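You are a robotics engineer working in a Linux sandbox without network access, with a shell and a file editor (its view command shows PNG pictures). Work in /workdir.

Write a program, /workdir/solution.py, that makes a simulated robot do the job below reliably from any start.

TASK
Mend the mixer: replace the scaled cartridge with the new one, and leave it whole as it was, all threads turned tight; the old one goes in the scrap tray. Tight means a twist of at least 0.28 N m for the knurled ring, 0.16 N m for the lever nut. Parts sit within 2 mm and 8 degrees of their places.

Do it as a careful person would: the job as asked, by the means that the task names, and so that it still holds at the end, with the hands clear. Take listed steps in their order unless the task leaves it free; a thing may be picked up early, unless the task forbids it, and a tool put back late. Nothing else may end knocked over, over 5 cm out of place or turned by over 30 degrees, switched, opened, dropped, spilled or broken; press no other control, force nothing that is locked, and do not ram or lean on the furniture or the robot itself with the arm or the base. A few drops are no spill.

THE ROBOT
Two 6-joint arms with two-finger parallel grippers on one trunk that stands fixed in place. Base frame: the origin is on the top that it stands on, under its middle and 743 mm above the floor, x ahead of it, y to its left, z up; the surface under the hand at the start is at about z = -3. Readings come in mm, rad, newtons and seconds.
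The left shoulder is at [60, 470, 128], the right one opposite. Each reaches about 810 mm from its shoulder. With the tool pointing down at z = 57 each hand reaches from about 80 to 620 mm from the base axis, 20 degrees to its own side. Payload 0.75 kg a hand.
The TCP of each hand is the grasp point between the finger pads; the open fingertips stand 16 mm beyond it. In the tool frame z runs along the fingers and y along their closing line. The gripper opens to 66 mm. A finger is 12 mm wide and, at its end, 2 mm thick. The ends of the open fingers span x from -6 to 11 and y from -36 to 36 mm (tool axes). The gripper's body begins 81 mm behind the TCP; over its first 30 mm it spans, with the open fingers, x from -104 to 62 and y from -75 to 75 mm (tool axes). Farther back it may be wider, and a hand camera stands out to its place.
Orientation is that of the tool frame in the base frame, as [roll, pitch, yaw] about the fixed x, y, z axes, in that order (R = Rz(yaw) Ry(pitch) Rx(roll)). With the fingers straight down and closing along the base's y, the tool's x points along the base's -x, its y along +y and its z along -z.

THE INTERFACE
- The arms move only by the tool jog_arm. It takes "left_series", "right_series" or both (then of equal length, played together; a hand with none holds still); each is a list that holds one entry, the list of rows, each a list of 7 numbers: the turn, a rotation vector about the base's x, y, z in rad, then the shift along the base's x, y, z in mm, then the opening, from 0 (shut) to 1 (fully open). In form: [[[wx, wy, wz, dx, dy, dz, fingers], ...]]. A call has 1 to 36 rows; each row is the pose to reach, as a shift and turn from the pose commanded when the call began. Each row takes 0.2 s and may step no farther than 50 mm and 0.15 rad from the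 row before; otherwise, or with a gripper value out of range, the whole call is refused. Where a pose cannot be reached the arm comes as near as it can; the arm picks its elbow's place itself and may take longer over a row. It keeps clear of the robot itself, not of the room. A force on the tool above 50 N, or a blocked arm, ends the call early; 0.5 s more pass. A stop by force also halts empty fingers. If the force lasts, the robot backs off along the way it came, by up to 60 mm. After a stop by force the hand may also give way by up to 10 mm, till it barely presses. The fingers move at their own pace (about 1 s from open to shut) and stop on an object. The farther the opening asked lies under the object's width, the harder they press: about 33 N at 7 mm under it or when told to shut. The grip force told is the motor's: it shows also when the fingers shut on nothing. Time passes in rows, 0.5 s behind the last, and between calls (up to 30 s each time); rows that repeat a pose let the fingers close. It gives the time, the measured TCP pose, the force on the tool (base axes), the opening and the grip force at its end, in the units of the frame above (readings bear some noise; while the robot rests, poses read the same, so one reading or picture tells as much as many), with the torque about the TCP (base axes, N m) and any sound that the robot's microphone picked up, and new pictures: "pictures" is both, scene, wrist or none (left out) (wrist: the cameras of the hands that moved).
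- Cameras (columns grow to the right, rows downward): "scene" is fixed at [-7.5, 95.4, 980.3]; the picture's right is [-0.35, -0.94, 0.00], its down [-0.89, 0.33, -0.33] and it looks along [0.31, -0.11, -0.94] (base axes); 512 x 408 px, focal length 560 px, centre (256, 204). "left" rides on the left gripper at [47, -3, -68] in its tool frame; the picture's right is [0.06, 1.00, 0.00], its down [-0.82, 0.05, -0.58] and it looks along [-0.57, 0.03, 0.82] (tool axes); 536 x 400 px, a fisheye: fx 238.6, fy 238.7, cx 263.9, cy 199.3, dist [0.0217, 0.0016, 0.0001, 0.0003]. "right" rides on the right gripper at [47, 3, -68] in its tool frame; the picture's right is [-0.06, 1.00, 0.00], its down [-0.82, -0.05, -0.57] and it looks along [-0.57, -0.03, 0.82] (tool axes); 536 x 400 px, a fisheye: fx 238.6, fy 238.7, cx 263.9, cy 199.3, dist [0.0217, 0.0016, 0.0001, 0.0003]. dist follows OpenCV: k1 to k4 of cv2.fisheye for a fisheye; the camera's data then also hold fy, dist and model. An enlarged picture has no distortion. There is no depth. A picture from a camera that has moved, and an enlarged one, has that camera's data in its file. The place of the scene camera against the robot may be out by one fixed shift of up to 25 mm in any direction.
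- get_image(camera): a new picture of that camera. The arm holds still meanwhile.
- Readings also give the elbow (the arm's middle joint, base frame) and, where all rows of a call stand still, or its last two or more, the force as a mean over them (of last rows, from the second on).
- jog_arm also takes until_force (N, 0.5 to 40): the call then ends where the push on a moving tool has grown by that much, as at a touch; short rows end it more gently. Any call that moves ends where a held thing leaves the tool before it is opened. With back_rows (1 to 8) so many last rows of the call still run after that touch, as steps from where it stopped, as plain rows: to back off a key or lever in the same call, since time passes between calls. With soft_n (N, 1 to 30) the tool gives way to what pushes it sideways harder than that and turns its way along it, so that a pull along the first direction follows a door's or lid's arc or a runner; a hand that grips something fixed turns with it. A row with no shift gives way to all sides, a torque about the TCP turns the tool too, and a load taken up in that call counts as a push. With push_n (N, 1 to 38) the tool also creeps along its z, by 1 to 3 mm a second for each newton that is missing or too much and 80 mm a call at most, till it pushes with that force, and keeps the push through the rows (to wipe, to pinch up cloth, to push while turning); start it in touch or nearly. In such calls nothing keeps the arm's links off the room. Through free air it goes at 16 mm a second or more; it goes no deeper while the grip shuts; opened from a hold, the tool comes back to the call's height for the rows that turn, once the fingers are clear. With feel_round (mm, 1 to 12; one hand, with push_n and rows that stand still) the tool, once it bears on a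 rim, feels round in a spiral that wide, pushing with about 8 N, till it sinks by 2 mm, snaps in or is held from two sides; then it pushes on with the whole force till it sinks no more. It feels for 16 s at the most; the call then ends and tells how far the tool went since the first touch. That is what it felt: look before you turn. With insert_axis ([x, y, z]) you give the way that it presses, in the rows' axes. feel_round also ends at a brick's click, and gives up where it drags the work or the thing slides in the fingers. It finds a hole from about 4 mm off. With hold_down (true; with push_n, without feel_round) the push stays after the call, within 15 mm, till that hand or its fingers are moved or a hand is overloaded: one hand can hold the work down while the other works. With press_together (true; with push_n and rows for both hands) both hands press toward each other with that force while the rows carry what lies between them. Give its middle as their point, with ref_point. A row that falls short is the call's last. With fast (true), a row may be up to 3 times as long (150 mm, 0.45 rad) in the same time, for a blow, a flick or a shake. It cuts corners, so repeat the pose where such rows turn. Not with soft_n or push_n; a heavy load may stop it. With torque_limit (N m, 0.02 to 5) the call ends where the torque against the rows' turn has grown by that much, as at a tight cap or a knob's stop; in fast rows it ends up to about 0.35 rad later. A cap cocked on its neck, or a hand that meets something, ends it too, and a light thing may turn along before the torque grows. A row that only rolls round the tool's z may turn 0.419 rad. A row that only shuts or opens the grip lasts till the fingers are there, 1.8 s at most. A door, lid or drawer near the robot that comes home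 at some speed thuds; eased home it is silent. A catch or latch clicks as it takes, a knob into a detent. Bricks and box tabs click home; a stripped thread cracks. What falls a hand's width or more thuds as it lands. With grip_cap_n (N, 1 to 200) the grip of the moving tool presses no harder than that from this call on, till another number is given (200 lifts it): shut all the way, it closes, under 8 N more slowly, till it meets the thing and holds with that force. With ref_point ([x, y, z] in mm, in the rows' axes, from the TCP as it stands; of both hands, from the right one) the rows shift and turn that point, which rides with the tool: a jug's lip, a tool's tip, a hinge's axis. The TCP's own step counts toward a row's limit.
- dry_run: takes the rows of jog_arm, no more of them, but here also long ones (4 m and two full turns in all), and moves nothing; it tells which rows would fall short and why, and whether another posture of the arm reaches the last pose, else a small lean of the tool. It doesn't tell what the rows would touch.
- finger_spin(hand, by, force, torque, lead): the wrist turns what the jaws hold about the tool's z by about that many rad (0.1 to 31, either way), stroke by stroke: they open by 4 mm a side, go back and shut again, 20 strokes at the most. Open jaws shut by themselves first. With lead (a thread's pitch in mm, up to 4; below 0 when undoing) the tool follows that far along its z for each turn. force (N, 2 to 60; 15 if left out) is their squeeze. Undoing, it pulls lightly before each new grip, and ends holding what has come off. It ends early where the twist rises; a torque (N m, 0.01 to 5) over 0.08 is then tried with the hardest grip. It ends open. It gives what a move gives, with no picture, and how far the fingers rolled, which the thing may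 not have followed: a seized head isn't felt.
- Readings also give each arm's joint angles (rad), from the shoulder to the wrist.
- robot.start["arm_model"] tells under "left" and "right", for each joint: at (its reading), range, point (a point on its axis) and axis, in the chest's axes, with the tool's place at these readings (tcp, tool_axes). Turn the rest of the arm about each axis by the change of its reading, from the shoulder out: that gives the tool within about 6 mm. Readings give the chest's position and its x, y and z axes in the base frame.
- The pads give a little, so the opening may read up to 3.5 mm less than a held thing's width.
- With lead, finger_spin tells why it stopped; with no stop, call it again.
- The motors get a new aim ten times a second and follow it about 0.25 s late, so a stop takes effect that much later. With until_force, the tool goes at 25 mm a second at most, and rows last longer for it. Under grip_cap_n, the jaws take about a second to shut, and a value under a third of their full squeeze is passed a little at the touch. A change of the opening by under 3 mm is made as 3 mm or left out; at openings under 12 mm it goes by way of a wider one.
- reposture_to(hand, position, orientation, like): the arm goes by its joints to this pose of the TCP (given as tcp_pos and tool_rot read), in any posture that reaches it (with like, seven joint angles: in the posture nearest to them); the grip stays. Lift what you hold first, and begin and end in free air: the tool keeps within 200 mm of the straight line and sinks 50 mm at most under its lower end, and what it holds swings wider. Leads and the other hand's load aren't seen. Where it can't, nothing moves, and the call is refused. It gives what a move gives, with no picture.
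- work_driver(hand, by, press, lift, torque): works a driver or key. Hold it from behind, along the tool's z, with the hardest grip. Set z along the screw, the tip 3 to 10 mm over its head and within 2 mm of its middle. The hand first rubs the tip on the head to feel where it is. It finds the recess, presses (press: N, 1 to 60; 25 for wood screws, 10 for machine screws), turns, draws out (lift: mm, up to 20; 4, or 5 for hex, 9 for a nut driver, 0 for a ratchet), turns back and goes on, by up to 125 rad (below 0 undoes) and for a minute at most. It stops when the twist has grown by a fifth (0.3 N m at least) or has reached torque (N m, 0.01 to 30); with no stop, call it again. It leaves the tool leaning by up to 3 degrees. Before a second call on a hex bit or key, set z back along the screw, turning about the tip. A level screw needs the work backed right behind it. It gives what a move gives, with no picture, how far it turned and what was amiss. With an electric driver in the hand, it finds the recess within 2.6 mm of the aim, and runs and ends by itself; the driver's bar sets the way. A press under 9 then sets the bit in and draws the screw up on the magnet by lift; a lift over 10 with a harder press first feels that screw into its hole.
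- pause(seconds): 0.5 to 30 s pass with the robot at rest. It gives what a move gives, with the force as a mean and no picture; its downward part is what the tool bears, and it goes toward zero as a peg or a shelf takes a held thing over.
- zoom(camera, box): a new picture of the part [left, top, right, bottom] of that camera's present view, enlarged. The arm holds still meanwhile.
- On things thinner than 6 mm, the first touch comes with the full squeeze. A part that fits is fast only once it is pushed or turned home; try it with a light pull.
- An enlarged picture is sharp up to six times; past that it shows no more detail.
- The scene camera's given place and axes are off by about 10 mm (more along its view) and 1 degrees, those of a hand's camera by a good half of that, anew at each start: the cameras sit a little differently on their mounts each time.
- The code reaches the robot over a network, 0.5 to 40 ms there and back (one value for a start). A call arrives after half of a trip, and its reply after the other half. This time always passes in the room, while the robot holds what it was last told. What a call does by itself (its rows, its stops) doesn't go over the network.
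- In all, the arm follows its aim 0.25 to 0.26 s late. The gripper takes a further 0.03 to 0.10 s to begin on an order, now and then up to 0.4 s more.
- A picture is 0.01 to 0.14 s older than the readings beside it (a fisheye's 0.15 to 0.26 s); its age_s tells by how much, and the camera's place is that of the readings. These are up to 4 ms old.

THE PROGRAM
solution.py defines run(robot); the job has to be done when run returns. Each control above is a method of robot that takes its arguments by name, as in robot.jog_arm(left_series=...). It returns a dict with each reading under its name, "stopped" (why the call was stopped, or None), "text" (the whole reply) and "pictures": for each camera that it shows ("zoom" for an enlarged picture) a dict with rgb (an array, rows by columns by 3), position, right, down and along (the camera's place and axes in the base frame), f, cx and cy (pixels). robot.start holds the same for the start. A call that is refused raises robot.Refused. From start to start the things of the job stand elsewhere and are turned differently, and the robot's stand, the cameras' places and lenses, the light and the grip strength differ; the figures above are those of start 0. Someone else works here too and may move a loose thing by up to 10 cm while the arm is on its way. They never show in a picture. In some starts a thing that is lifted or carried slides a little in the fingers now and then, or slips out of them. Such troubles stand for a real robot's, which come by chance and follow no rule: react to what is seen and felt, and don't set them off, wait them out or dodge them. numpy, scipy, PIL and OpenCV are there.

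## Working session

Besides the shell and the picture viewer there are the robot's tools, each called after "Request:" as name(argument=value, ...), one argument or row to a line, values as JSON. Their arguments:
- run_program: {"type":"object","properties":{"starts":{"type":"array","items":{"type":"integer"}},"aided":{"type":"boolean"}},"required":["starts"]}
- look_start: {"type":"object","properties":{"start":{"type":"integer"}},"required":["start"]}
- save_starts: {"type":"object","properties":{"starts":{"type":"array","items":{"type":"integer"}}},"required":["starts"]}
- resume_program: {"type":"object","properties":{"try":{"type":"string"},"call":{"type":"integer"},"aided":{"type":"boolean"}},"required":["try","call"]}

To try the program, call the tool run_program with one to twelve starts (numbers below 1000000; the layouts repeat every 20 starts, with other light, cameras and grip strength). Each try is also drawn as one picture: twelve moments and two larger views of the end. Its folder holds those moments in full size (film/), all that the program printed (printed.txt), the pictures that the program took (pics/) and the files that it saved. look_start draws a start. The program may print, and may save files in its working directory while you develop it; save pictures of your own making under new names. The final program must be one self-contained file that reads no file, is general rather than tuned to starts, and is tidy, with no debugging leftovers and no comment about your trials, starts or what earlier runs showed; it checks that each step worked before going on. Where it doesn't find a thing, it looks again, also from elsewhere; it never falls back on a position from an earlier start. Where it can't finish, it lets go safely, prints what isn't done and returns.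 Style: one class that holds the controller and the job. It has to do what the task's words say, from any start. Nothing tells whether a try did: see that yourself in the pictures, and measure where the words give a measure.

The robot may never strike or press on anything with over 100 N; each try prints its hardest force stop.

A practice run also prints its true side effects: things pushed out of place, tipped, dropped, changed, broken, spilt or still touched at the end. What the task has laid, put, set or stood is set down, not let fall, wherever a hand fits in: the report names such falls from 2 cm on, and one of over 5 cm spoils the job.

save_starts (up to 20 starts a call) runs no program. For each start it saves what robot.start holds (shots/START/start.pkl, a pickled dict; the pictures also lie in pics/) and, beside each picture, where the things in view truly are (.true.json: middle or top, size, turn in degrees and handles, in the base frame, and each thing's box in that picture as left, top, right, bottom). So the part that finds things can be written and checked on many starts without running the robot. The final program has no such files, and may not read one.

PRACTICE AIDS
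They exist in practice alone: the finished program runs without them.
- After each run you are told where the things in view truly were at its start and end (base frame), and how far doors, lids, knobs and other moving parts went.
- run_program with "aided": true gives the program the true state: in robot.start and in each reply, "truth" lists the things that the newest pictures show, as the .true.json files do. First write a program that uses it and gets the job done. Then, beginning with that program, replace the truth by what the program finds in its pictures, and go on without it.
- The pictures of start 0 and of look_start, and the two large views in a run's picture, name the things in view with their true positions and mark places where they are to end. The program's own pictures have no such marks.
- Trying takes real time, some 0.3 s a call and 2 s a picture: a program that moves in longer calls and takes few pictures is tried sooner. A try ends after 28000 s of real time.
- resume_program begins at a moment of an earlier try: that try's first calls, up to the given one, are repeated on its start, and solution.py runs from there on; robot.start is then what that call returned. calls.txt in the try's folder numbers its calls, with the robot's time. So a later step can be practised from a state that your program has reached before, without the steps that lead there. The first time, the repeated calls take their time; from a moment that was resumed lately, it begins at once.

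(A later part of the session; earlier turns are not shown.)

```bash
cd /workdir && cat $(ls -d runs/* | tail -1)/log.txt | sed 's/gap [0-9.]* grip [0-9.]* //' | cut -c1-150
```

```text
grip tip [ 58.7 190.5   9.7] tilt [-0.5 -0.4] yaw 0.2 F [0.2, -0.6, -0.7] Tz -0.02
== checkpoint ringabove call 353 t 456.9
   dn 0 tip [  0.3  -0.3 136. ] tilt [-0.2  0. ] yaw 80.4 F [3.7, -5.3, 0.6] Tz 0.02
   dn 0 tip [  0.6   0.3 131.3] tilt [-0.1 -0.1] yaw 80.4 F [0.7, -1.6, 2.1] Tz 0.0
   dn 0 tip [  0.2  -0.5 126.4] tilt [0.1 0.2] yaw 80.3 F [-0.9, 1.1, 0.0] Tz 0.02
   dn 0 tip [  1.1   0.  125.6] tilt [-0.1 -0.2] yaw 80.2 F [5.1, -7.5, 0.3] Tz -0.02
   dn 2 tip [  0.4   0.7 118.9] tilt [0.6 0.2] yaw 80.3 F [0.7, -1.4, 2.5] Tz 0.01
   dn 0 tip [  0.3  -0.1 116.9] tilt [ 0.1 -0.1] yaw 80.2 F [5.5, -6.8, 0.3] Tz -0.01
   dn 1 tip [  0.4   0.2 115.9] tilt [ 0.1 -0.1] yaw 80.2 F [3.2, -4.2, 7.2] Tz 0.01
   dn 3 tip [  0.4   0.1 116. ] tilt [-0.2 -0.1] yaw 80.1 F [-2.3, 3.7, 10.4] Tz 0.01
   dn 6 tip [  0.4   0.2 116. ] tilt [ 0.1 -0.1] yaw 80.1 F [-2.0, 2.2, 15.6] Tz -0.03
   dn 6 tip [  0.3   0.2 115.9] tilt [-0.3 -0.1] yaw 80.3 F [1.8, -3.2, 18.1] Tz -0.02
knurled ring: [321.  79. 113.] yaw 72.0 tilt 0 z [104.0, 122.0] size [41.0, 41.0, 18.0]
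0 -1.2 -1.195 tip [  0.8  -0.3 115.6] tilt [ 0. -0.] yaw 11.9 F [-2.9, 4.1, 3.2] Tz 0.04
0 -2.4 -1.199 tip [  0.5  -0.7 115.1] tilt [-0.1  0.1] yaw -56.8 F [-2.4, 3.3, 1.9] Tz 0.02
0 -3.6 -1.201 tip [ -0.1  -0.7 114.8] tilt [-0.   0.2] yaw -125.6 F [-4.8, 5.0, 2.8] Tz 0.04
0 -4.8 -1.195 tip [ -0.2  -0.2 114.6] tilt [0.2 0.3] yaw 165.9 F [-6.2, 8.4, 3.7] Tz 0.03
knurled ring: [321.  79. 112.] yaw 158.0 tilt 0 z [103.0, 121.0] size [41.0, 41.0, 18.0]
1 -1.2 -1.193 tip [  0.7  -0.2 114.5] tilt [-0.5 -0. ] yaw 12.1 F [6.6, -9.6, 3.8] Tz 0.05
1 -2.4 -1.203 tip [  0.6  -0.8 114.4] tilt [-0.8  0.1] yaw -56.7 F [6.0, -9.3, -0.6] Tz 0.04
1 -3.6 -1.201 tip [ -0.1  -0.6 114.2] tilt [-0.8  0.3] yaw -125.5 F [2.4, -4.3, -3.6] Tz 0.03
1 -4.8 -1.193 tip [ -0.2   0.  114. ] tilt [-0.4  0.1] yaw 166.0 F [3.7, -5.9, -2.8] Tz 0.03
knurled ring: [321.  79. 111.] yaw -115.0 tilt 0 z [102.0, 120.0] size [41.0, 41.0, 18.0]
2 -0.15 -0.15 tip [  0.1  -0.3 113.6] tilt [ 0.1 -0. ] yaw 71.8 F [-6.0, 7.7, 4.2] Tz 0.03
2 -0.3 -0.15 tip [  0.1  -0.3 113.6] tilt [ 0.1 -0.1] yaw 63.2 F [-6.0, 7.1, 3.0] Tz 0.03
2 -0.45 -0.147 tip [  0.2  -0.3 113.4] tilt [ 0.2 -0.1] yaw 54.7 F [-3.8, 3.5, 2.5] Tz 0.02
2 -0.6 -0.155 tip [  0.2  -0.3 113.5] tilt [ 0.1 -0.1] yaw 45.8 F [-2.4, 4.3, 1.8] Tz 0.03
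2 -0.75 -0.149 tip [  0.   -0.3 113.3] tilt [ 0.2 -0.1] yaw 37.3 F [-2.9, 3.0, 5.6] Tz 0.0
2 -0.9 -0.151 tip [  0.   -0.3 113.4] tilt [ 0.2 -0. ] yaw 28.7 F [-3.3, 3.4, 6.8] Tz 0.01
2 -1.05 -0.147 tip [  0.1  -0.3 113.3] tilt [ 0.1 -0.1] yaw 20.3 F [-3.4, 3.7, 3.5] Tz 0.05
2 -1.2 -0.155 tip [  0.   -0.3 113.3] tilt [ 0.1 -0. ] yaw 11.4 F [-5.7, 9.2, 2.8] Tz 0.03
2 -1.35 -0.146 tip [  0.   -0.2 113.2] tilt [ 0.1 -0. ] yaw 3.1 F [-3.5, 4.2, 3.1] Tz 0.01
2 -1.5 -0.158 tip [  0.   -0.2 113.2] tilt [0.1 0. ] yaw -5.9 F [-5.1, 7.1, 3.7] Tz 0.02
2 -1.65 -0.148 tip [  0.   -0.2 113.1] tilt [0.1 0.1] yaw -14.4 F [-3.1, 4.0, 2.7] Tz 0.03
2 -1.8 -0.151 tip [  0.   -0.2 113.1] tilt [0.1 0.1] yaw -23.0 F [-4.8, 6.8, 2.5] Tz 0.06
2 -1.95 -0.149 tip [  0.   -0.3 113.1] tilt [0.  0.1] yaw -31.5 F [-4.0, 6.7, 3.3] Tz 0.04
2 -2.1 -0.151 tip [  0.1  -0.1 113. ] tilt [0.1 0.2] yaw -40.1 F [-2.7, 1.3, 5.3] Tz 0.03
2 -2.25 -0.152 tip [  0.1  -0.1 113. ] tilt [0.1 0.1] yaw -48.8 F [-3.3, 4.9, 3.1] Tz 0.04
2 -2.4 -0.149 tip [  0.1  -0.1 113. ] tilt [0.1 0.2] yaw -57.3 F [-2.0, 2.7, 4.0] Tz 0.02
2 -2.55 -0.149 tip [  0.1  -0.1 112.9] tilt [0.1 0.1] yaw -65.9 F [-3.1, 2.6, 4.1] Tz 0.03
2 -2.7 -0.153 tip [  0.1  -0.2 112.9] tilt [0.2 0.2] yaw -74.7 F [-4.1, 7.8, 2.0] Tz 0.05
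2 -2.85 -0.149 tip [  0.2  -0.1 112.9] tilt [0.2 0.1] yaw -83.2 F [-2.9, 4.2, 1.4] Tz 0.04
2 -3.0 -0.146 tip [  0.5  -0.2 112.8] tilt [0.2 0.1] yaw -91.5 F [-2.7, 1.8, 1.5] Tz 0.02
2 -3.15 -0.152 tip [  0.5  -0.3 112.8] tilt [0.2 0.1] yaw -100.2 F [-6.3, 7.7, 0.9] Tz -0.02
2 -3.3 -0.152 tip [  0.5  -0.3 112.8] tilt [0.2 0.1] yaw -108.9 F [-5.9, 8.7, 0.3] Tz 0.06
2 -3.45 -0.146 tip [  0.5  -0.3 112.6] tilt [0.3 0.1] yaw -117.3 F [-2.3, 4.3, 2.7] Tz 0.0
2 -3.6 -0.15 tip [  0.5  -0.3 112.7] tilt [0.2 0.2] yaw -125.9 F [-3.1, 2.9, 3.0] Tz -0.01
2 -3.75 -0.151 tip [  0.5  -0.3 112.7] tilt [0.2 0.1] yaw -134.6 F [-4.4, 6.6, 2.6] Tz 0.07
2 -3.9 -0.151 tip [  0.5  -0.3 112.5] tilt [0.3 0.1] yaw -143.3 F [-4.5, 7.3, 2.1] Tz 0.01
2 -4.05 -0.149 tip [  0.5  -0.4 112.5] tilt [0.3 0.2] yaw -151.8 F [-4.3, 5.4, 3.3] Tz 0.02
2 -4.2 -0.147 tip [  0.5  -0.4 112.4] tilt [0.4 0.2] yaw -160.2 F [-2.8, 3.0, 3.5] Tz 0.03
2 -4.35 -0.15 tip [  0.5  -0.4 112.4] tilt [0.4 0.2] yaw -168.8 F [-2.6, 4.0, 2.3] Tz 0.03
2 -4.5 -0.147 tip [  0.5  -0.4 112.4] tilt [0.4 0.2] yaw -177.3 F [-2.3, 3.4, 2.6] Tz 0.01
2 -4.65 -0.153 tip [  0.5  -0.4 112.3] tilt [0.3 0.3] yaw 174.0 F [-0.3, -0.1, 6.4] Tz 0.04
2 -4.8 -0.153 tip [  0.5  -0.4 112.3] tilt [0.4 0.2] yaw 165.2 F [-2.0, 3.3, 3.9] Tz 0.02
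knurled ring: [321.  79. 109.] yaw -31.0 tilt 0 z [100.0, 118.0] size [41.0, 41.0, 18.0]
3 -0.15 -0.136 tip [  0.7   0.6 111.4] tilt [ 0.3 -0.2] yaw 72.1 F [-2.5, 3.5, 3.8] Tz 0.04
3 -0.3 -0.151 tip [  0.8   0.4 111.4] tilt [ 0.2 -0.2] yaw 63.6 F [-2.4, 5.5, 2.0] Tz 0.03
3 -0.45 -0.151 tip [  1.    0.4 111.3] tilt [ 0.2 -0.2] yaw 54.9 F [-2.9, 4.9, 1.5] Tz 0.0
3 -0.6 -0.147 tip [  1.1   0.3 111.3] tilt [ 0.1 -0.2] yaw 46.5 F [-1.8, 1.1, 6.4] Tz 0.05
3 -0.75 -0.154 tip [  1.    0.3 111.5] tilt [ 0.1 -0.2] yaw 37.7 F [-2.0, 4.1, 2.3] Tz 0.05
3 -0.9 -0.152 tip [  1.1   0.2 111.6] tilt [ 0.  -0.2] yaw 29.0 F [-2.5, 5.7, 2.1] Tz 0.05
3 -1.05 -0.152 tip [  1.    0.  111.5] tilt [ 0.1 -0.1] yaw 20.3 F [-5.4, 10.3, 1.9] Tz 0.01
3 -1.2 -0.148 tip [  1.1  -0.  111.5] tilt [ 0.1 -0.1] yaw 11.8 F [-0.6, 2.4, 1.7] Tz 0.03
3 -1.35 -0.148 tip [  1.1  -0.1 111.4] tilt [-0.  -0.1] yaw 3.4 F [-1.9, 2.9, 3.7] Tz 0.02
3 -1.5 -0.148 tip [  1.3  -0.5 111.4] tilt [-0.  -0.1] yaw -5.1 F [-4.2, 6.2, 0.7] Tz 0.02
3 -1.65 -0.153 tip [  1.3  -0.7 111.4] tilt [-0.1 -0. ] yaw -13.8 F [-3.3, 5.9, 1.7] Tz 0.03
3 -1.8 -0.149 tip [  1.2  -0.9 111.3] tilt [-0.1  0. ] yaw -22.3 F [-3.6, 6.3, 0.9] Tz 0.02
3 -1.95 -0.151 tip [  1.2  -1.  111.3] tilt [-0.2 -0.1] yaw -31.1 F [-4.1, 6.3, 1.4] Tz 0.03
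3 -2.1 -0.15 tip [  1.1  -1.1 111.2] tilt [-0.1 -0. ] yaw -39.7 F [-2.4, 4.2, 1.1] Tz 0.02
3 -2.25 -0.152 tip [  0.8  -0.9 111.2] tilt [-0.2  0. ] yaw -48.3 F [-2.5, 5.1, 0.5] Tz 0.03
3 -2.4 -0.148 tip [  0.7  -0.9 111.2] tilt [-0.1  0.1] yaw -56.9 F [-4.4, 6.7, 0.9] Tz 0.01
3 -2.55 -0.146 tip [  0.6  -1.  111.1] tilt [-0.1  0.1] yaw -65.2 F [-3.6, 5.6, 0.9] Tz -0.01
3 -2.7 -0.157 tip [  0.4  -1.1 111.1] tilt [-0.   0.1] yaw -74.2 F [-3.9, 5.9, 1.7] Tz 0.02
3 -2.85 -0.143 tip [  0.3  -1.1 111.1] tilt [0.  0.1] yaw -82.4 F [-0.5, 2.3, 2.8] Tz 0.04
3 -3.0 -0.152 tip [  0.3  -1.3 110.8] tilt [-0.   0.1] yaw -91.1 F [-1.9, 2.9, 2.0] Tz 0.06
3 -3.15 -0.144 tip [  0.1  -1.2 110.8] tilt [0.1 0.1] yaw -99.4 F [-2.0, 3.5, 1.3] Tz 0.06
3 -3.3 -0.151 tip [ -0.1  -1.2 110.8] tilt [0.1 0.1] yaw -108.1 F [-4.1, 5.7, -0.2] Tz 0.05
3 -3.45 -0.153 tip [ -0.2  -1.2 110.7] tilt [0.2 0.1] yaw -116.9 F [-2.5, 2.3, 2.1] Tz 0.05
3 -3.6 -0.149 tip [ -0.3  -1.2 110.7] tilt [0.2 0.1] yaw -125.5 F [-6.5, 8.7, 1.3] Tz 0.04
3 -3.75 -0.148 tip [ -0.4  -1.2 110.9] tilt [0.2 0.1] yaw -134.0 F [-5.1, 6.1, 1.2] Tz 0.04
3 -3.9 -0.151 tip [ -0.5  -1.  110.8] tilt [0.3 0.2] yaw -142.6 F [-6.3, 7.5, -0.5] Tz 0.05
3 -4.05 -0.148 tip [ -0.6  -0.9 110.8] tilt [0.4 0.2] yaw -151.1 F [-3.8, 7.2, 2.2] Tz 0.08
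3 -4.2 -0.152 tip [ -0.7  -0.8 110.7] tilt [0.4 0.2] yaw -159.8 F [-3.4, 4.9, 3.9] Tz 0.1
3 -4.35 -0.156 tip [ -0.7  -0.7 110.7] tilt [0.4 0.2] yaw -168.8 F [-5.5, 7.1, 2.1] Tz 0.04
3 -4.5 -0.102 tip [ -0.7  -0.6 110.6] tilt [0.4 0.3] yaw -174.6 F [-3.8, 4.1, 5.8] Tz 0.46
== checkpoint ringsnug call 459 t 550.2
-0.019 tip [ -0.8  -0.5 110.4] tilt [0.4 0.3] yaw -175.8 F [-3.2, 0.6, 9.5] Tz 0.52 ['left_torque: [-0.27, 0.12, 0.52]']
-0.018 tip [ -0.9  -0.4 110.4] tilt [0.5 0.3] yaw -177.0 F [-3.2, 3.4, 6.9] Tz 0.62 ['left_torque: [0.19, 0.02, 0.62]']
-0.017 tip [ -0.8  -0.5 110.4] tilt [0.5 0.4] yaw -178.1 F [-2.9, 1.8, 7.2] Tz 0.75 ['left_torque: [0.34, 0.1, 0.75]']
-0.037 tip [ -0.3  -0.4 110.4] tilt [0.4 0.4] yaw 179.8 F [-5.5, 6.8, 2.8] Tz 0.62 ['left_torque: [-0.23, 0.09, 0.62]']
-0.021 tip [  0.4  -0.4 110.3] tilt [0.4 0.3] yaw 178.3 F [-2.6, 2.1, 5.3] Tz 0.69 ['left_torque: [-0.08, 0.12, 0.69]']
-0.03 tip [  0.9  -0.3 110.3] tilt [0.3 0.3] yaw 176.4 F [-3.0, 3.7, 1.4] Tz 0.67 ['left_torque: [0.23, 0.08, 0.67]']
-0.047 tip [  1.6  -0.5 110.2] tilt [0.4 0.1] yaw 173.5 F [-3.7, 4.0, 2.4] Tz 0.46 ['left_torque: [0.13, 0.08, 0.46]']
-0.026 tip [  2.1  -0.7 110.2] tilt [0.2 0.2] yaw 171.9 F [-1.8, 0.9, 0.4] Tz 0.5 ['left_torque: [0.33, 0.04, 0.5]']
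-0.015 tip [  2.5  -0.9 110.2] tilt [ 0.2 -0. ] yaw 170.7 F [-2.0, 3.1, 1.0] Tz 0.58 ['left_torque: [0.15, 0.11, 0.58]']
-0.016 tip [  2.7  -1.  110.1] tilt [ 0.3 -0.1] yaw 169.6 F [-2.8, 3.3, 0.3] Tz 0.65 ['left_torque: [-0.07, 0.07, 0.65]']
-0.027 tip [  2.9  -1.  110.2] tilt [0.1 0. ] yaw 168.0 F [0.4, -1.2, 1.2] Tz 0.66 ['left_torque: [0.17, 0.01, 0.66]']
-0.023 tip [  3.4  -1.  110.3] tilt [ 0.2 -0.1] yaw 166.4 F [0.4, -0.4, 2.6] Tz 0.68 ['left_torque: [-0.07, 0.07, 0.68]']
-0.029 tip [  3.2  -1.  110.3] tilt [0.1 0.1] yaw 164.6 F [-2.6, 1.9, 1.3] Tz 0.69 ['left_torque: [-0.32, 0.05, 0.69]']
-0.024 tip [  3.7  -1.1 110.3] tilt [0.  0.1] yaw 162.9 F [-0.4, -1.2, 3.6] Tz 0.73 ['left_torque: [0.22, 0.1, 0.73]']
knurled ring: [321.  79. 108.] yaw 70.0 tilt 0 z [99.0, 117.0] size [41.0, 41.0, 18.0]
-0.164 tip [  5.8  -3.1 110.2] tilt [-0.5 -0.5] yaw 153.5 F [1.2, -1.1, -0.1] Tz 0.53 []
knurled ring: [321.  79. 108.] yaw 70.0 tilt 0 z [99.0, 117.0] size [41.0, 41.0, 18.0]
-0.157 tip [  7.9  -5.6 110.2] tilt [-1.  -0.9] yaw 144.5 F [4.0, -6.7, 0.2] Tz 0.43 []
knurled ring: [321.  79. 108.] yaw 70.0 tilt 0 z [99.0, 117.0] size [41.0, 41.0, 18.0]
-0.119 tip [  8.9  -8.2 110.3] tilt [-1.5 -1.1] yaw 137.7 F [9.2, -13.3, 0.8] Tz 0.7 []
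knurled ring: [321.  79. 108.] yaw 70.0 tilt 0 z [99.0, 117.0] size [41.0, 41.0, 18.0]
-0.168 tip [  9.2 -11.8 110.3] tilt [-2.3 -1.4] yaw 127.9 F [12.8, -18.9, -0.2] Tz 0.56 []
knurled ring: [321.  79. 108.] yaw 69.0 tilt 0 z [99.0, 117.0] size [41.0, 41.0, 18.0]
```

```bash
cd /workdir && ls && ls src dev && cat build.sh && cat src/a_geom.py
```

```text
build.sh
dev
m.png
m1.png
m2.png
mont.py
pics
runs
shots
solution.py
src
start0
dev:
__pycache__
base.py
c_ctl_old.py
fits.pkl
fits2.pkl
harness.py
mixer.py
plot.py
t1.py
t2.py
t3.py
t4.py
t5.py
t6.py
t7.py
t8.py
t9.py
t_lag.py
vis.py

src:
a_geom.py
b_vis.py
c_ctl.py
#!/bin/bash
cd /workdir; cat src/[a-z]_*.py > dev/mixer.py
"""Replace the cartridge of a mixer tap and put the tap together again.

Lengths are in mm, angles in rad. A pose is a 4 x 4 matrix.
"""
import cv2
import numpy as np
from scipy.optimize import least_squares
from scipy.spatial.transform import Rotation

X, Y, Z = np.eye(3)
DOWN = np.diag([-1.0, 1.0, -1.0])
JOINTS = [0, 1, 3, 4, 5, 6]
COMPLIANCE = np.array([0, 3.85, 3.85, 0, 0, 0]) * 1e-6
OPENING = 66.0
TIP = 16.0


# ---------------------------------------------------------------- geometry

def turn(w):
    return Rotation.from_rotvec(w).as_matrix()


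def rotvec(rot):
    return Rotation.from_matrix(rot).as_rotvec()


def pose(rot=np.eye(3), at=(0, 0, 0)):
    m = np.eye(4)
    m[:3, :3], m[:3, 3] = rot, at
    return m


def inverse(m):
    return pose(m[:3, :3].T, -m[:3, :3].T @ m[:3, 3])


def apply(m, points):
    return np.asarray(points, float) @ m[:3, :3].T + m[:3, 3]


def nudge(m, x):
    """The pose turned by x[:3] (in 0.01 rad) and shifted by x[3:6], in its own axes."""
    return m @ pose(turn(np.asarray(x[:3]) / 100), x[3:6])


def upright(at, yaw=0.0):
    return pose(turn(Z * yaw), at)


def pointing_down(at, yaw=0.0):
    return pose(turn(Z * yaw) @ DOWN, at)


def heading(m):
    """The yaw of a pose; it serves for upright things and for a tool that points down."""
    return np.arctan2(-m[0, 1], m[1, 1])


def wrap(angle, period=2 * np.pi):
    return (angle + period / 2) % period - period / 2


def unit(v):
    return v / (np.linalg.norm(v, axis=-1, keepdims=True) + 1e-12)


def orthonormal(columns):
    u, _, vt = np.linalg.svd(np.array(columns, float).T)
    return u @ vt


def forward(arm, q):
    """The tool's pose at these joint angles, and its Jacobian (shift, then turn)."""
    m, axes, points = pose(at=arm["chest"]), [], []
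    for axis, point, rot in zip(arm["axes"], arm["points"], turn(arm["axes"] * (q - arm["at"])[:, None])):
        axes.append(m[:3, :3] @ axis)
        points.append(apply(m, point))
        m = m @ pose(rot, point - rot @ point)
    m = m @ arm["tool"]
    return m, np.hstack([np.cross(axes, m[:3, 3] - points), axes]).T


def difference(goal, now):
    return np.r_[goal[:3, 3] - now[:3, 3], rotvec(goal[:3, :3] @ now[:3, :3].T)]


def joints_for(arm, goal, q):
    """The joint angles next to q that give this pose, and by how many mm they miss it."""
    weight = np.array([1, 1, 1, 200, 200, 200])
    for _ in range(40):
        now, jac = forward(arm, q)
        miss = difference(goal, now) * weight
        if np.linalg.norm(miss) < 1e-3:
            break
        jac = jac * weight[:, None]
        step = np.linalg.solve(jac.T @ jac + 4 * np.eye(6), jac.T @ miss)
        q = np.clip(q + step * min(1, 0.4 / (abs(step).max() + 1e-12)), *arm["range"].T)
    return q, np.linalg.norm(miss)


# ---------------------------------------------------------------- pictures

def project(pic, points):
    """Pixels of points given in the camera's axes."""
    x, y, z = np.moveaxis(np.asarray(points, float), -1, 0)
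    if pic.get("model") == "fisheye":
        r = np.hypot(x, y) + 1e-9
        angle = np.arctan2(r, z)
        scale = angle * np.polyval([*pic["dist"][::-1], 1], angle ** 2) / r
    else:
        scale = 1 / np.maximum(z, 1e-3)
    return np.stack([pic["f"] * x * scale + pic["cx"], pic.get("fy", pic["f"]) * y * scale + pic["cy"]], -1)


def sight_lines(pic, pixels):
    """Directions, in the camera's axes, that these pixels look along."""
    pixels = np.asarray(pixels, float)
    x = (pixels[..., 0] - pic["cx"]) / pic["f"]
    y = (pixels[..., 1] - pic["cy"]) / pic.get("fy", pic["f"])
    if pic.get("model") != "fisheye":
        return unit(np.stack([x, y, np.ones_like(x)], -1))
    angle = r = np.hypot(x, y) + 1e-9
    for _ in range(6):
        angle = r / np.polyval([*pic["dist"][::-1], 1], angle ** 2)
    return np.stack([x / r * np.sin(angle), y / r * np.sin(angle), np.cos(angle)], -1)


def given_pose(pic):
    return pose(orthonormal([pic["right"], pic["down"], pic["along"]]), pic["position"])


def sample(image, pixels):
    """The image at these pixels; NaN outside of it."""
    pixels = np.asarray(pixels, np.float32)
    flat = pixels.reshape(-1, 2) - 0.5
    padded = np.resize(flat, (-(-len(flat) // 1024), 1024, 2))
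    values = cv2.remap(image, padded, None, cv2.INTER_LINEAR, borderValue=(np.nan,) * 4)
    return values.reshape(-1, *image.shape[2:])[:len(flat)].reshape(pixels.shape[:-1] + image.shape[2:])


def smooth(pic, sigma=0.8):
    return cv2.GaussianBlur(pic["rgb"].astype(np.float32), (0, 0), sigma)


def blueness(rgb):
    return (rgb[..., 2] - rgb[..., 0]) / (rgb[..., 2] + rgb[..., 0] + 12)


def outline(pic, m, points, along, outward):
    """Pixels and outward pixel normals of edge points of a thing at pose m in the camera's axes."""
    pixels = project(pic, apply(m, points))
    tangent = project(pic, apply(m, points + 0.1 * along)) - pixels
    normal = unit(tangent[..., ::-1] * [-1, 1])
    side = ((project(pic, apply(m, points + 0.1 * outward)) - pixels) * normal).sum(-1)
    return pixels, normal * np.where(side < 0, -1, 1)[..., None]


def find_edges(image, pixels, normals, reach):
    """The steepest step on each normal, and its strength: a rise in a plain image, any in colour."""
    steps = np.arange(-reach - 0.5, reach + 0.6, 0.5)
    line = pixels[:, None] + normals[:, None] * steps[:, None]
    side = (normals[:, ::-1] * [-1, 1])[:, None]
    profile = np.mean([sample(image, line + k * side) for k in (-1.5, 0, 1.5)], 0)
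    slope = profile[:, 2:] - profile[:, :-2]
    if slope.ndim == 3:
        slope = np.linalg.norm(slope, axis=2)
    seen = ~np.isnan(slope).any(1)
    slope = np.nan_to_num(slope)
    best = np.clip(slope.argmax(1), 1, slope.shape[1] - 2)
    before, peak, after = (slope[np.arange(len(slope)), best + k] for k in (-1, 0, 1))
    fine = np.clip(0.5 * (before - after) / np.minimum(before - 2 * peak + after, -1e-6), -1, 1)
    return pixels + normals * (steps[best + 1] + 0.5 * fine)[:, None], peak * seen


def circle(radius, height, count=48):
    """Points, tangents and outward directions of a level circle round the z axis."""
    angle = np.arange(count) * 2 * np.pi / count
    outward = np.stack([np.cos(angle), np.sin(angle), 0 * angle], -1)
    return outward * radius + Z * height, np.cross(Z, outward), outward


def grid(span, step):
    """Level shifts within a square."""
    s = np.arange(-span, span + step / 2, step)
    return np.stack([*np.meshgrid(s, s), np.zeros((len(s), len(s)))], -1).reshape(-1, 3)
```

```bash
cd /workdir && cat src/b_vis.py
```

```text
# ---------------------------------------------------------------- the fingers and the mixer

FINGER_OUTLINE = np.array([[12.05, 12, -6.9], [7.7, 1.55, 16], [7.7, 0, 16], [-2.42, 0, 16.2], [-15.64, 3.68, -20]])
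PLATE = np.array([55.1, 80.1, 8.4])
DISC_RADIUS, DISC_HEIGHT = 7.4, 161.8


def finger_outline(gap):
    """Points, tangents and outward directions of both fingers' silhouettes, in the tool's axes."""
    points, along, outward = [], [], []
    corners = FINGER_OUTLINE + Y * (gap / 2 - 0.07)
    for i, count, out in ((0, 14, X + Y), (2, 8, -Y), (3, 16, -Y)):
        share = np.linspace(0, 1, count + 2)[1:-1, None]
        for mirror in ([1, 1, 1], [1, -1, 1]):
            points.append((corners[i] + (corners[i + 1] - corners[i]) * share) * mirror)
            along.append(np.tile(unit(corners[i + 1] - corners[i]) * mirror, (count, 1)))
            outward.append(np.tile(out * mirror, (count, 1)))
    return np.vstack(points), np.vstack(along), np.vstack(outward)


def fit_mount(shots, given):
    """The camera's pose on the tool, from (picture, finger gap) pairs, and the share of edges that agree."""
    grays = [np.log(smooth(pic).mean(2) + 10) for pic, _ in shots]
    shifts = np.concatenate([grid(12, 1.0) + Z * z for z in np.arange(-14, 14.1, 1.5)]) @ given[:3, :3].T
    score = 0
    for (pic, gap), gray in zip(shots, grays):
        points, along, outward = (a[::2] for a in finger_outline(gap))
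        normals = outline(pic, inverse(given), points, along, outward)[1]
        pixels = project(pic, apply(inverse(given), points - shifts[:, None]))
        soft = cv2.GaussianBlur(gray, (0, 0), 3)
        rise = sample(soft, pixels + 6 * normals) - sample(soft, pixels - 6 * normals)
        score = score + np.clip(np.nan_to_num(rise), -0.7, 0.7).sum(1)
    x = np.r_[0, 0, 0, shifts[score.argmax()] @ given[:3, :3]]
    for reach in (12, 6, 3):
        found = []
        for (pic, gap), gray in zip(shots, grays):
            points, along, outward = finger_outline(gap)
            pixels, normals = outline(pic, inverse(nudge(given, x)), points, along, outward)
            edges, strength = find_edges(gray, pixels, normals, reach)
            edges = find_edges(np.exp(gray), edges, normals, 2)[0]
            found.append((pic, *(a[strength > 0.04] for a in (points, edges, normals))))

        def misses(x):
            m = inverse(nudge(given, x))
            return np.concatenate([((project(pic, apply(m, p)) - e) * n).sum(1) for pic, p, e, n in found]
                                  + [x[:3] / 3, x[3:] / 30])
        fit = least_squares(misses, x, loss="soft_l1", f_scale=reach / 6)
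        x = fit.x
    return nudge(given, x), (abs(fit.fun[:-6]) < 1).sum() / (len(points) * len(shots))


def plate_outline(eye, count=28):
    """Points, tangents and outward directions of the base plate's rim that the mixer does not hide."""
    points, outward = [], []
    for out in (X, -X, Y, -Y):
        half, side = abs(out) @ PLATE, np.cross(Z, out)
        slant = unit(np.array([half - 1 - eye @ out, eye[2] - PLATE[2]]))
        height = PLATE[2] - 1 if slant[0] > 0 else 1
        length = np.linspace(-1, 1, count)[:, None] * (abs(side) @ PLATE - 4)
        points.append(out * (half - 1 + slant[1]) + Z * (height + slant[0]) + side * length)
        outward.append(np.tile(out, (count, 1)))
    points, outward = np.vstack(points), np.vstack(outward)
    x, y, z = np.moveaxis(points + (eye - points) * np.linspace(0, 150 / eye[2], 30)[:, None, None], -1, 0)
    seen = ~((np.hypot(x, y) < 27) | ((x < 0) & (x > -130) & (abs(y) < 16) & (z > 40))).any(0)
    return points[seen], np.cross(Z, outward[seen]), outward[seen]


def plate_edges(pic, m, reach):
    points, along, outward = plate_outline(inverse(m)[:3, 3])
    pixels, normals = outline(pic, m, points, along, outward)
    scale = pic["f"] / np.linalg.norm(m[:3, 3])
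    edges, strength = find_edges(blueness(smooth(pic)), pixels, normals, max(2, reach * scale))
    good = strength > max(0.008, 0.3 * np.percentile(strength, 70))
    return points[good], edges[good], normals[good] / scale


def search_plate(pic, m, span):
    """The plate's pose, shifted and turned in its own plane to where its rim shows best."""
    points, _, outward = plate_outline(inverse(m)[:3, 3], 14)
    blue = blueness(smooth(pic, 1.2 * pic["f"] / np.linalg.norm(m[:3, 3])))
    shifts, best = grid(span, 1.5), (-np.inf, m)
    for yaw in np.radians(np.linspace(-1, 1, 7) * span / 4):
        for lift in np.linspace(-1, 1, 3) * span / 3:
            trial = m @ upright(Z * lift, yaw)
            outer, inner = (sample(blue, project(pic, apply(trial, points + k * outward + shifts[:, None])))
                            for k in (2.5, -2.5))
            score = np.clip(np.nan_to_num(outer - inner), -0.12, 0.12).sum(1)
            if score.max() > best[0]:
                best = score.max(), trial @ pose(at=shifts[score.argmax()])
    return best[1]


def search_circle(pic, m, radius, height, span):
    """The level shift and the scale at which a circle lies best on edges, and how well (0 to 1)."""
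    gray = smooth(pic, 1.0).mean(2)
    slope = np.dstack([cv2.Sobel(gray, -1, 1, 0), cv2.Sobel(gray, -1, 0, 1)]) / 8
    shifts, best = grid(span, 0.3), (-1, None, None)
    for scale in (0.92, 0.96, 1, 1.04, 1.08):
        points, along, outward = circle(radius * scale, height, 32)
        normals = outline(pic, m, points, along, outward)[1]
        g = sample(slope, project(pic, apply(m, points + shifts[:, None])))
        score = np.nan_to_num((g * normals).sum(-1) ** 2 / ((g * g).sum(-1) + 4)).mean(1)
        if score.max() > best[0]:
            best = score.max(), shifts[score.argmax()], scale
    return best


def fit_mixer(pic, m, span):
    """The whole mixer's pose in the camera's axes, from its plate and the disc on its nut, or None."""
    m = search_plate(pic, m, span)
    score, shift, scale = search_circle(pic, m, DISC_RADIUS, DISC_HEIGHT, min(span, 14))
    if score < 0.7:
        return None
    points, along, outward = circle(DISC_RADIUS * scale, DISC_HEIGHT)
    pixels, normals = outline(pic, m, points + shift, along, outward)
    disc = (circle(DISC_RADIUS, DISC_HEIGHT)[0], find_edges(smooth(pic), pixels, normals, 3)[0],
            normals * np.linalg.norm(m[:3, 3]) / pic["f"])
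    for reach in (5, 2.5, 1.5):
        points, edges, normals = (np.vstack(a) for a in zip(plate_edges(pic, m, reach), disc))
        fit = least_squares(lambda x: ((project(pic, apply(nudge(m, x), points)) - edges) * normals).sum(1),
                            np.zeros(6), loss="soft_l1" if reach > 3 else "cauchy", f_scale=reach / 6)
        m = nudge(m, fit.x)
    return m if (abs(fit.fun[:-48]) < 0.5).sum() > 40 else None


def fit_plate(pic, m, span):
    """The plate's pose in the camera's axes, with the tilt of m kept, or None."""
    m = search_plate(pic, m, span)
    for reach in (3, 1.5):
        points, edges, normals = plate_edges(pic, m, reach)
        if len(points) < 20:
            return None
        fit = least_squares(lambda x: np.r_[((project(pic, apply(nudge(m, np.r_[0, 0, x]), points)) - edges)
                                             * normals).sum(1), x / 30], np.zeros(4), loss="cauchy", f_scale=reach / 6)
        m = nudge(m, np.r_[0, 0, fit.x])
    agreeing = fit.jac[:-4][abs(fit.fun[:-4]) < 0.5]
    spread = np.diag(np.linalg.inv(agreeing.T @ agreeing + 1e-6 * np.eye(4)))
    return m if len(agreeing) > 20 and spread[1:3].max() < 1.0 else None
```

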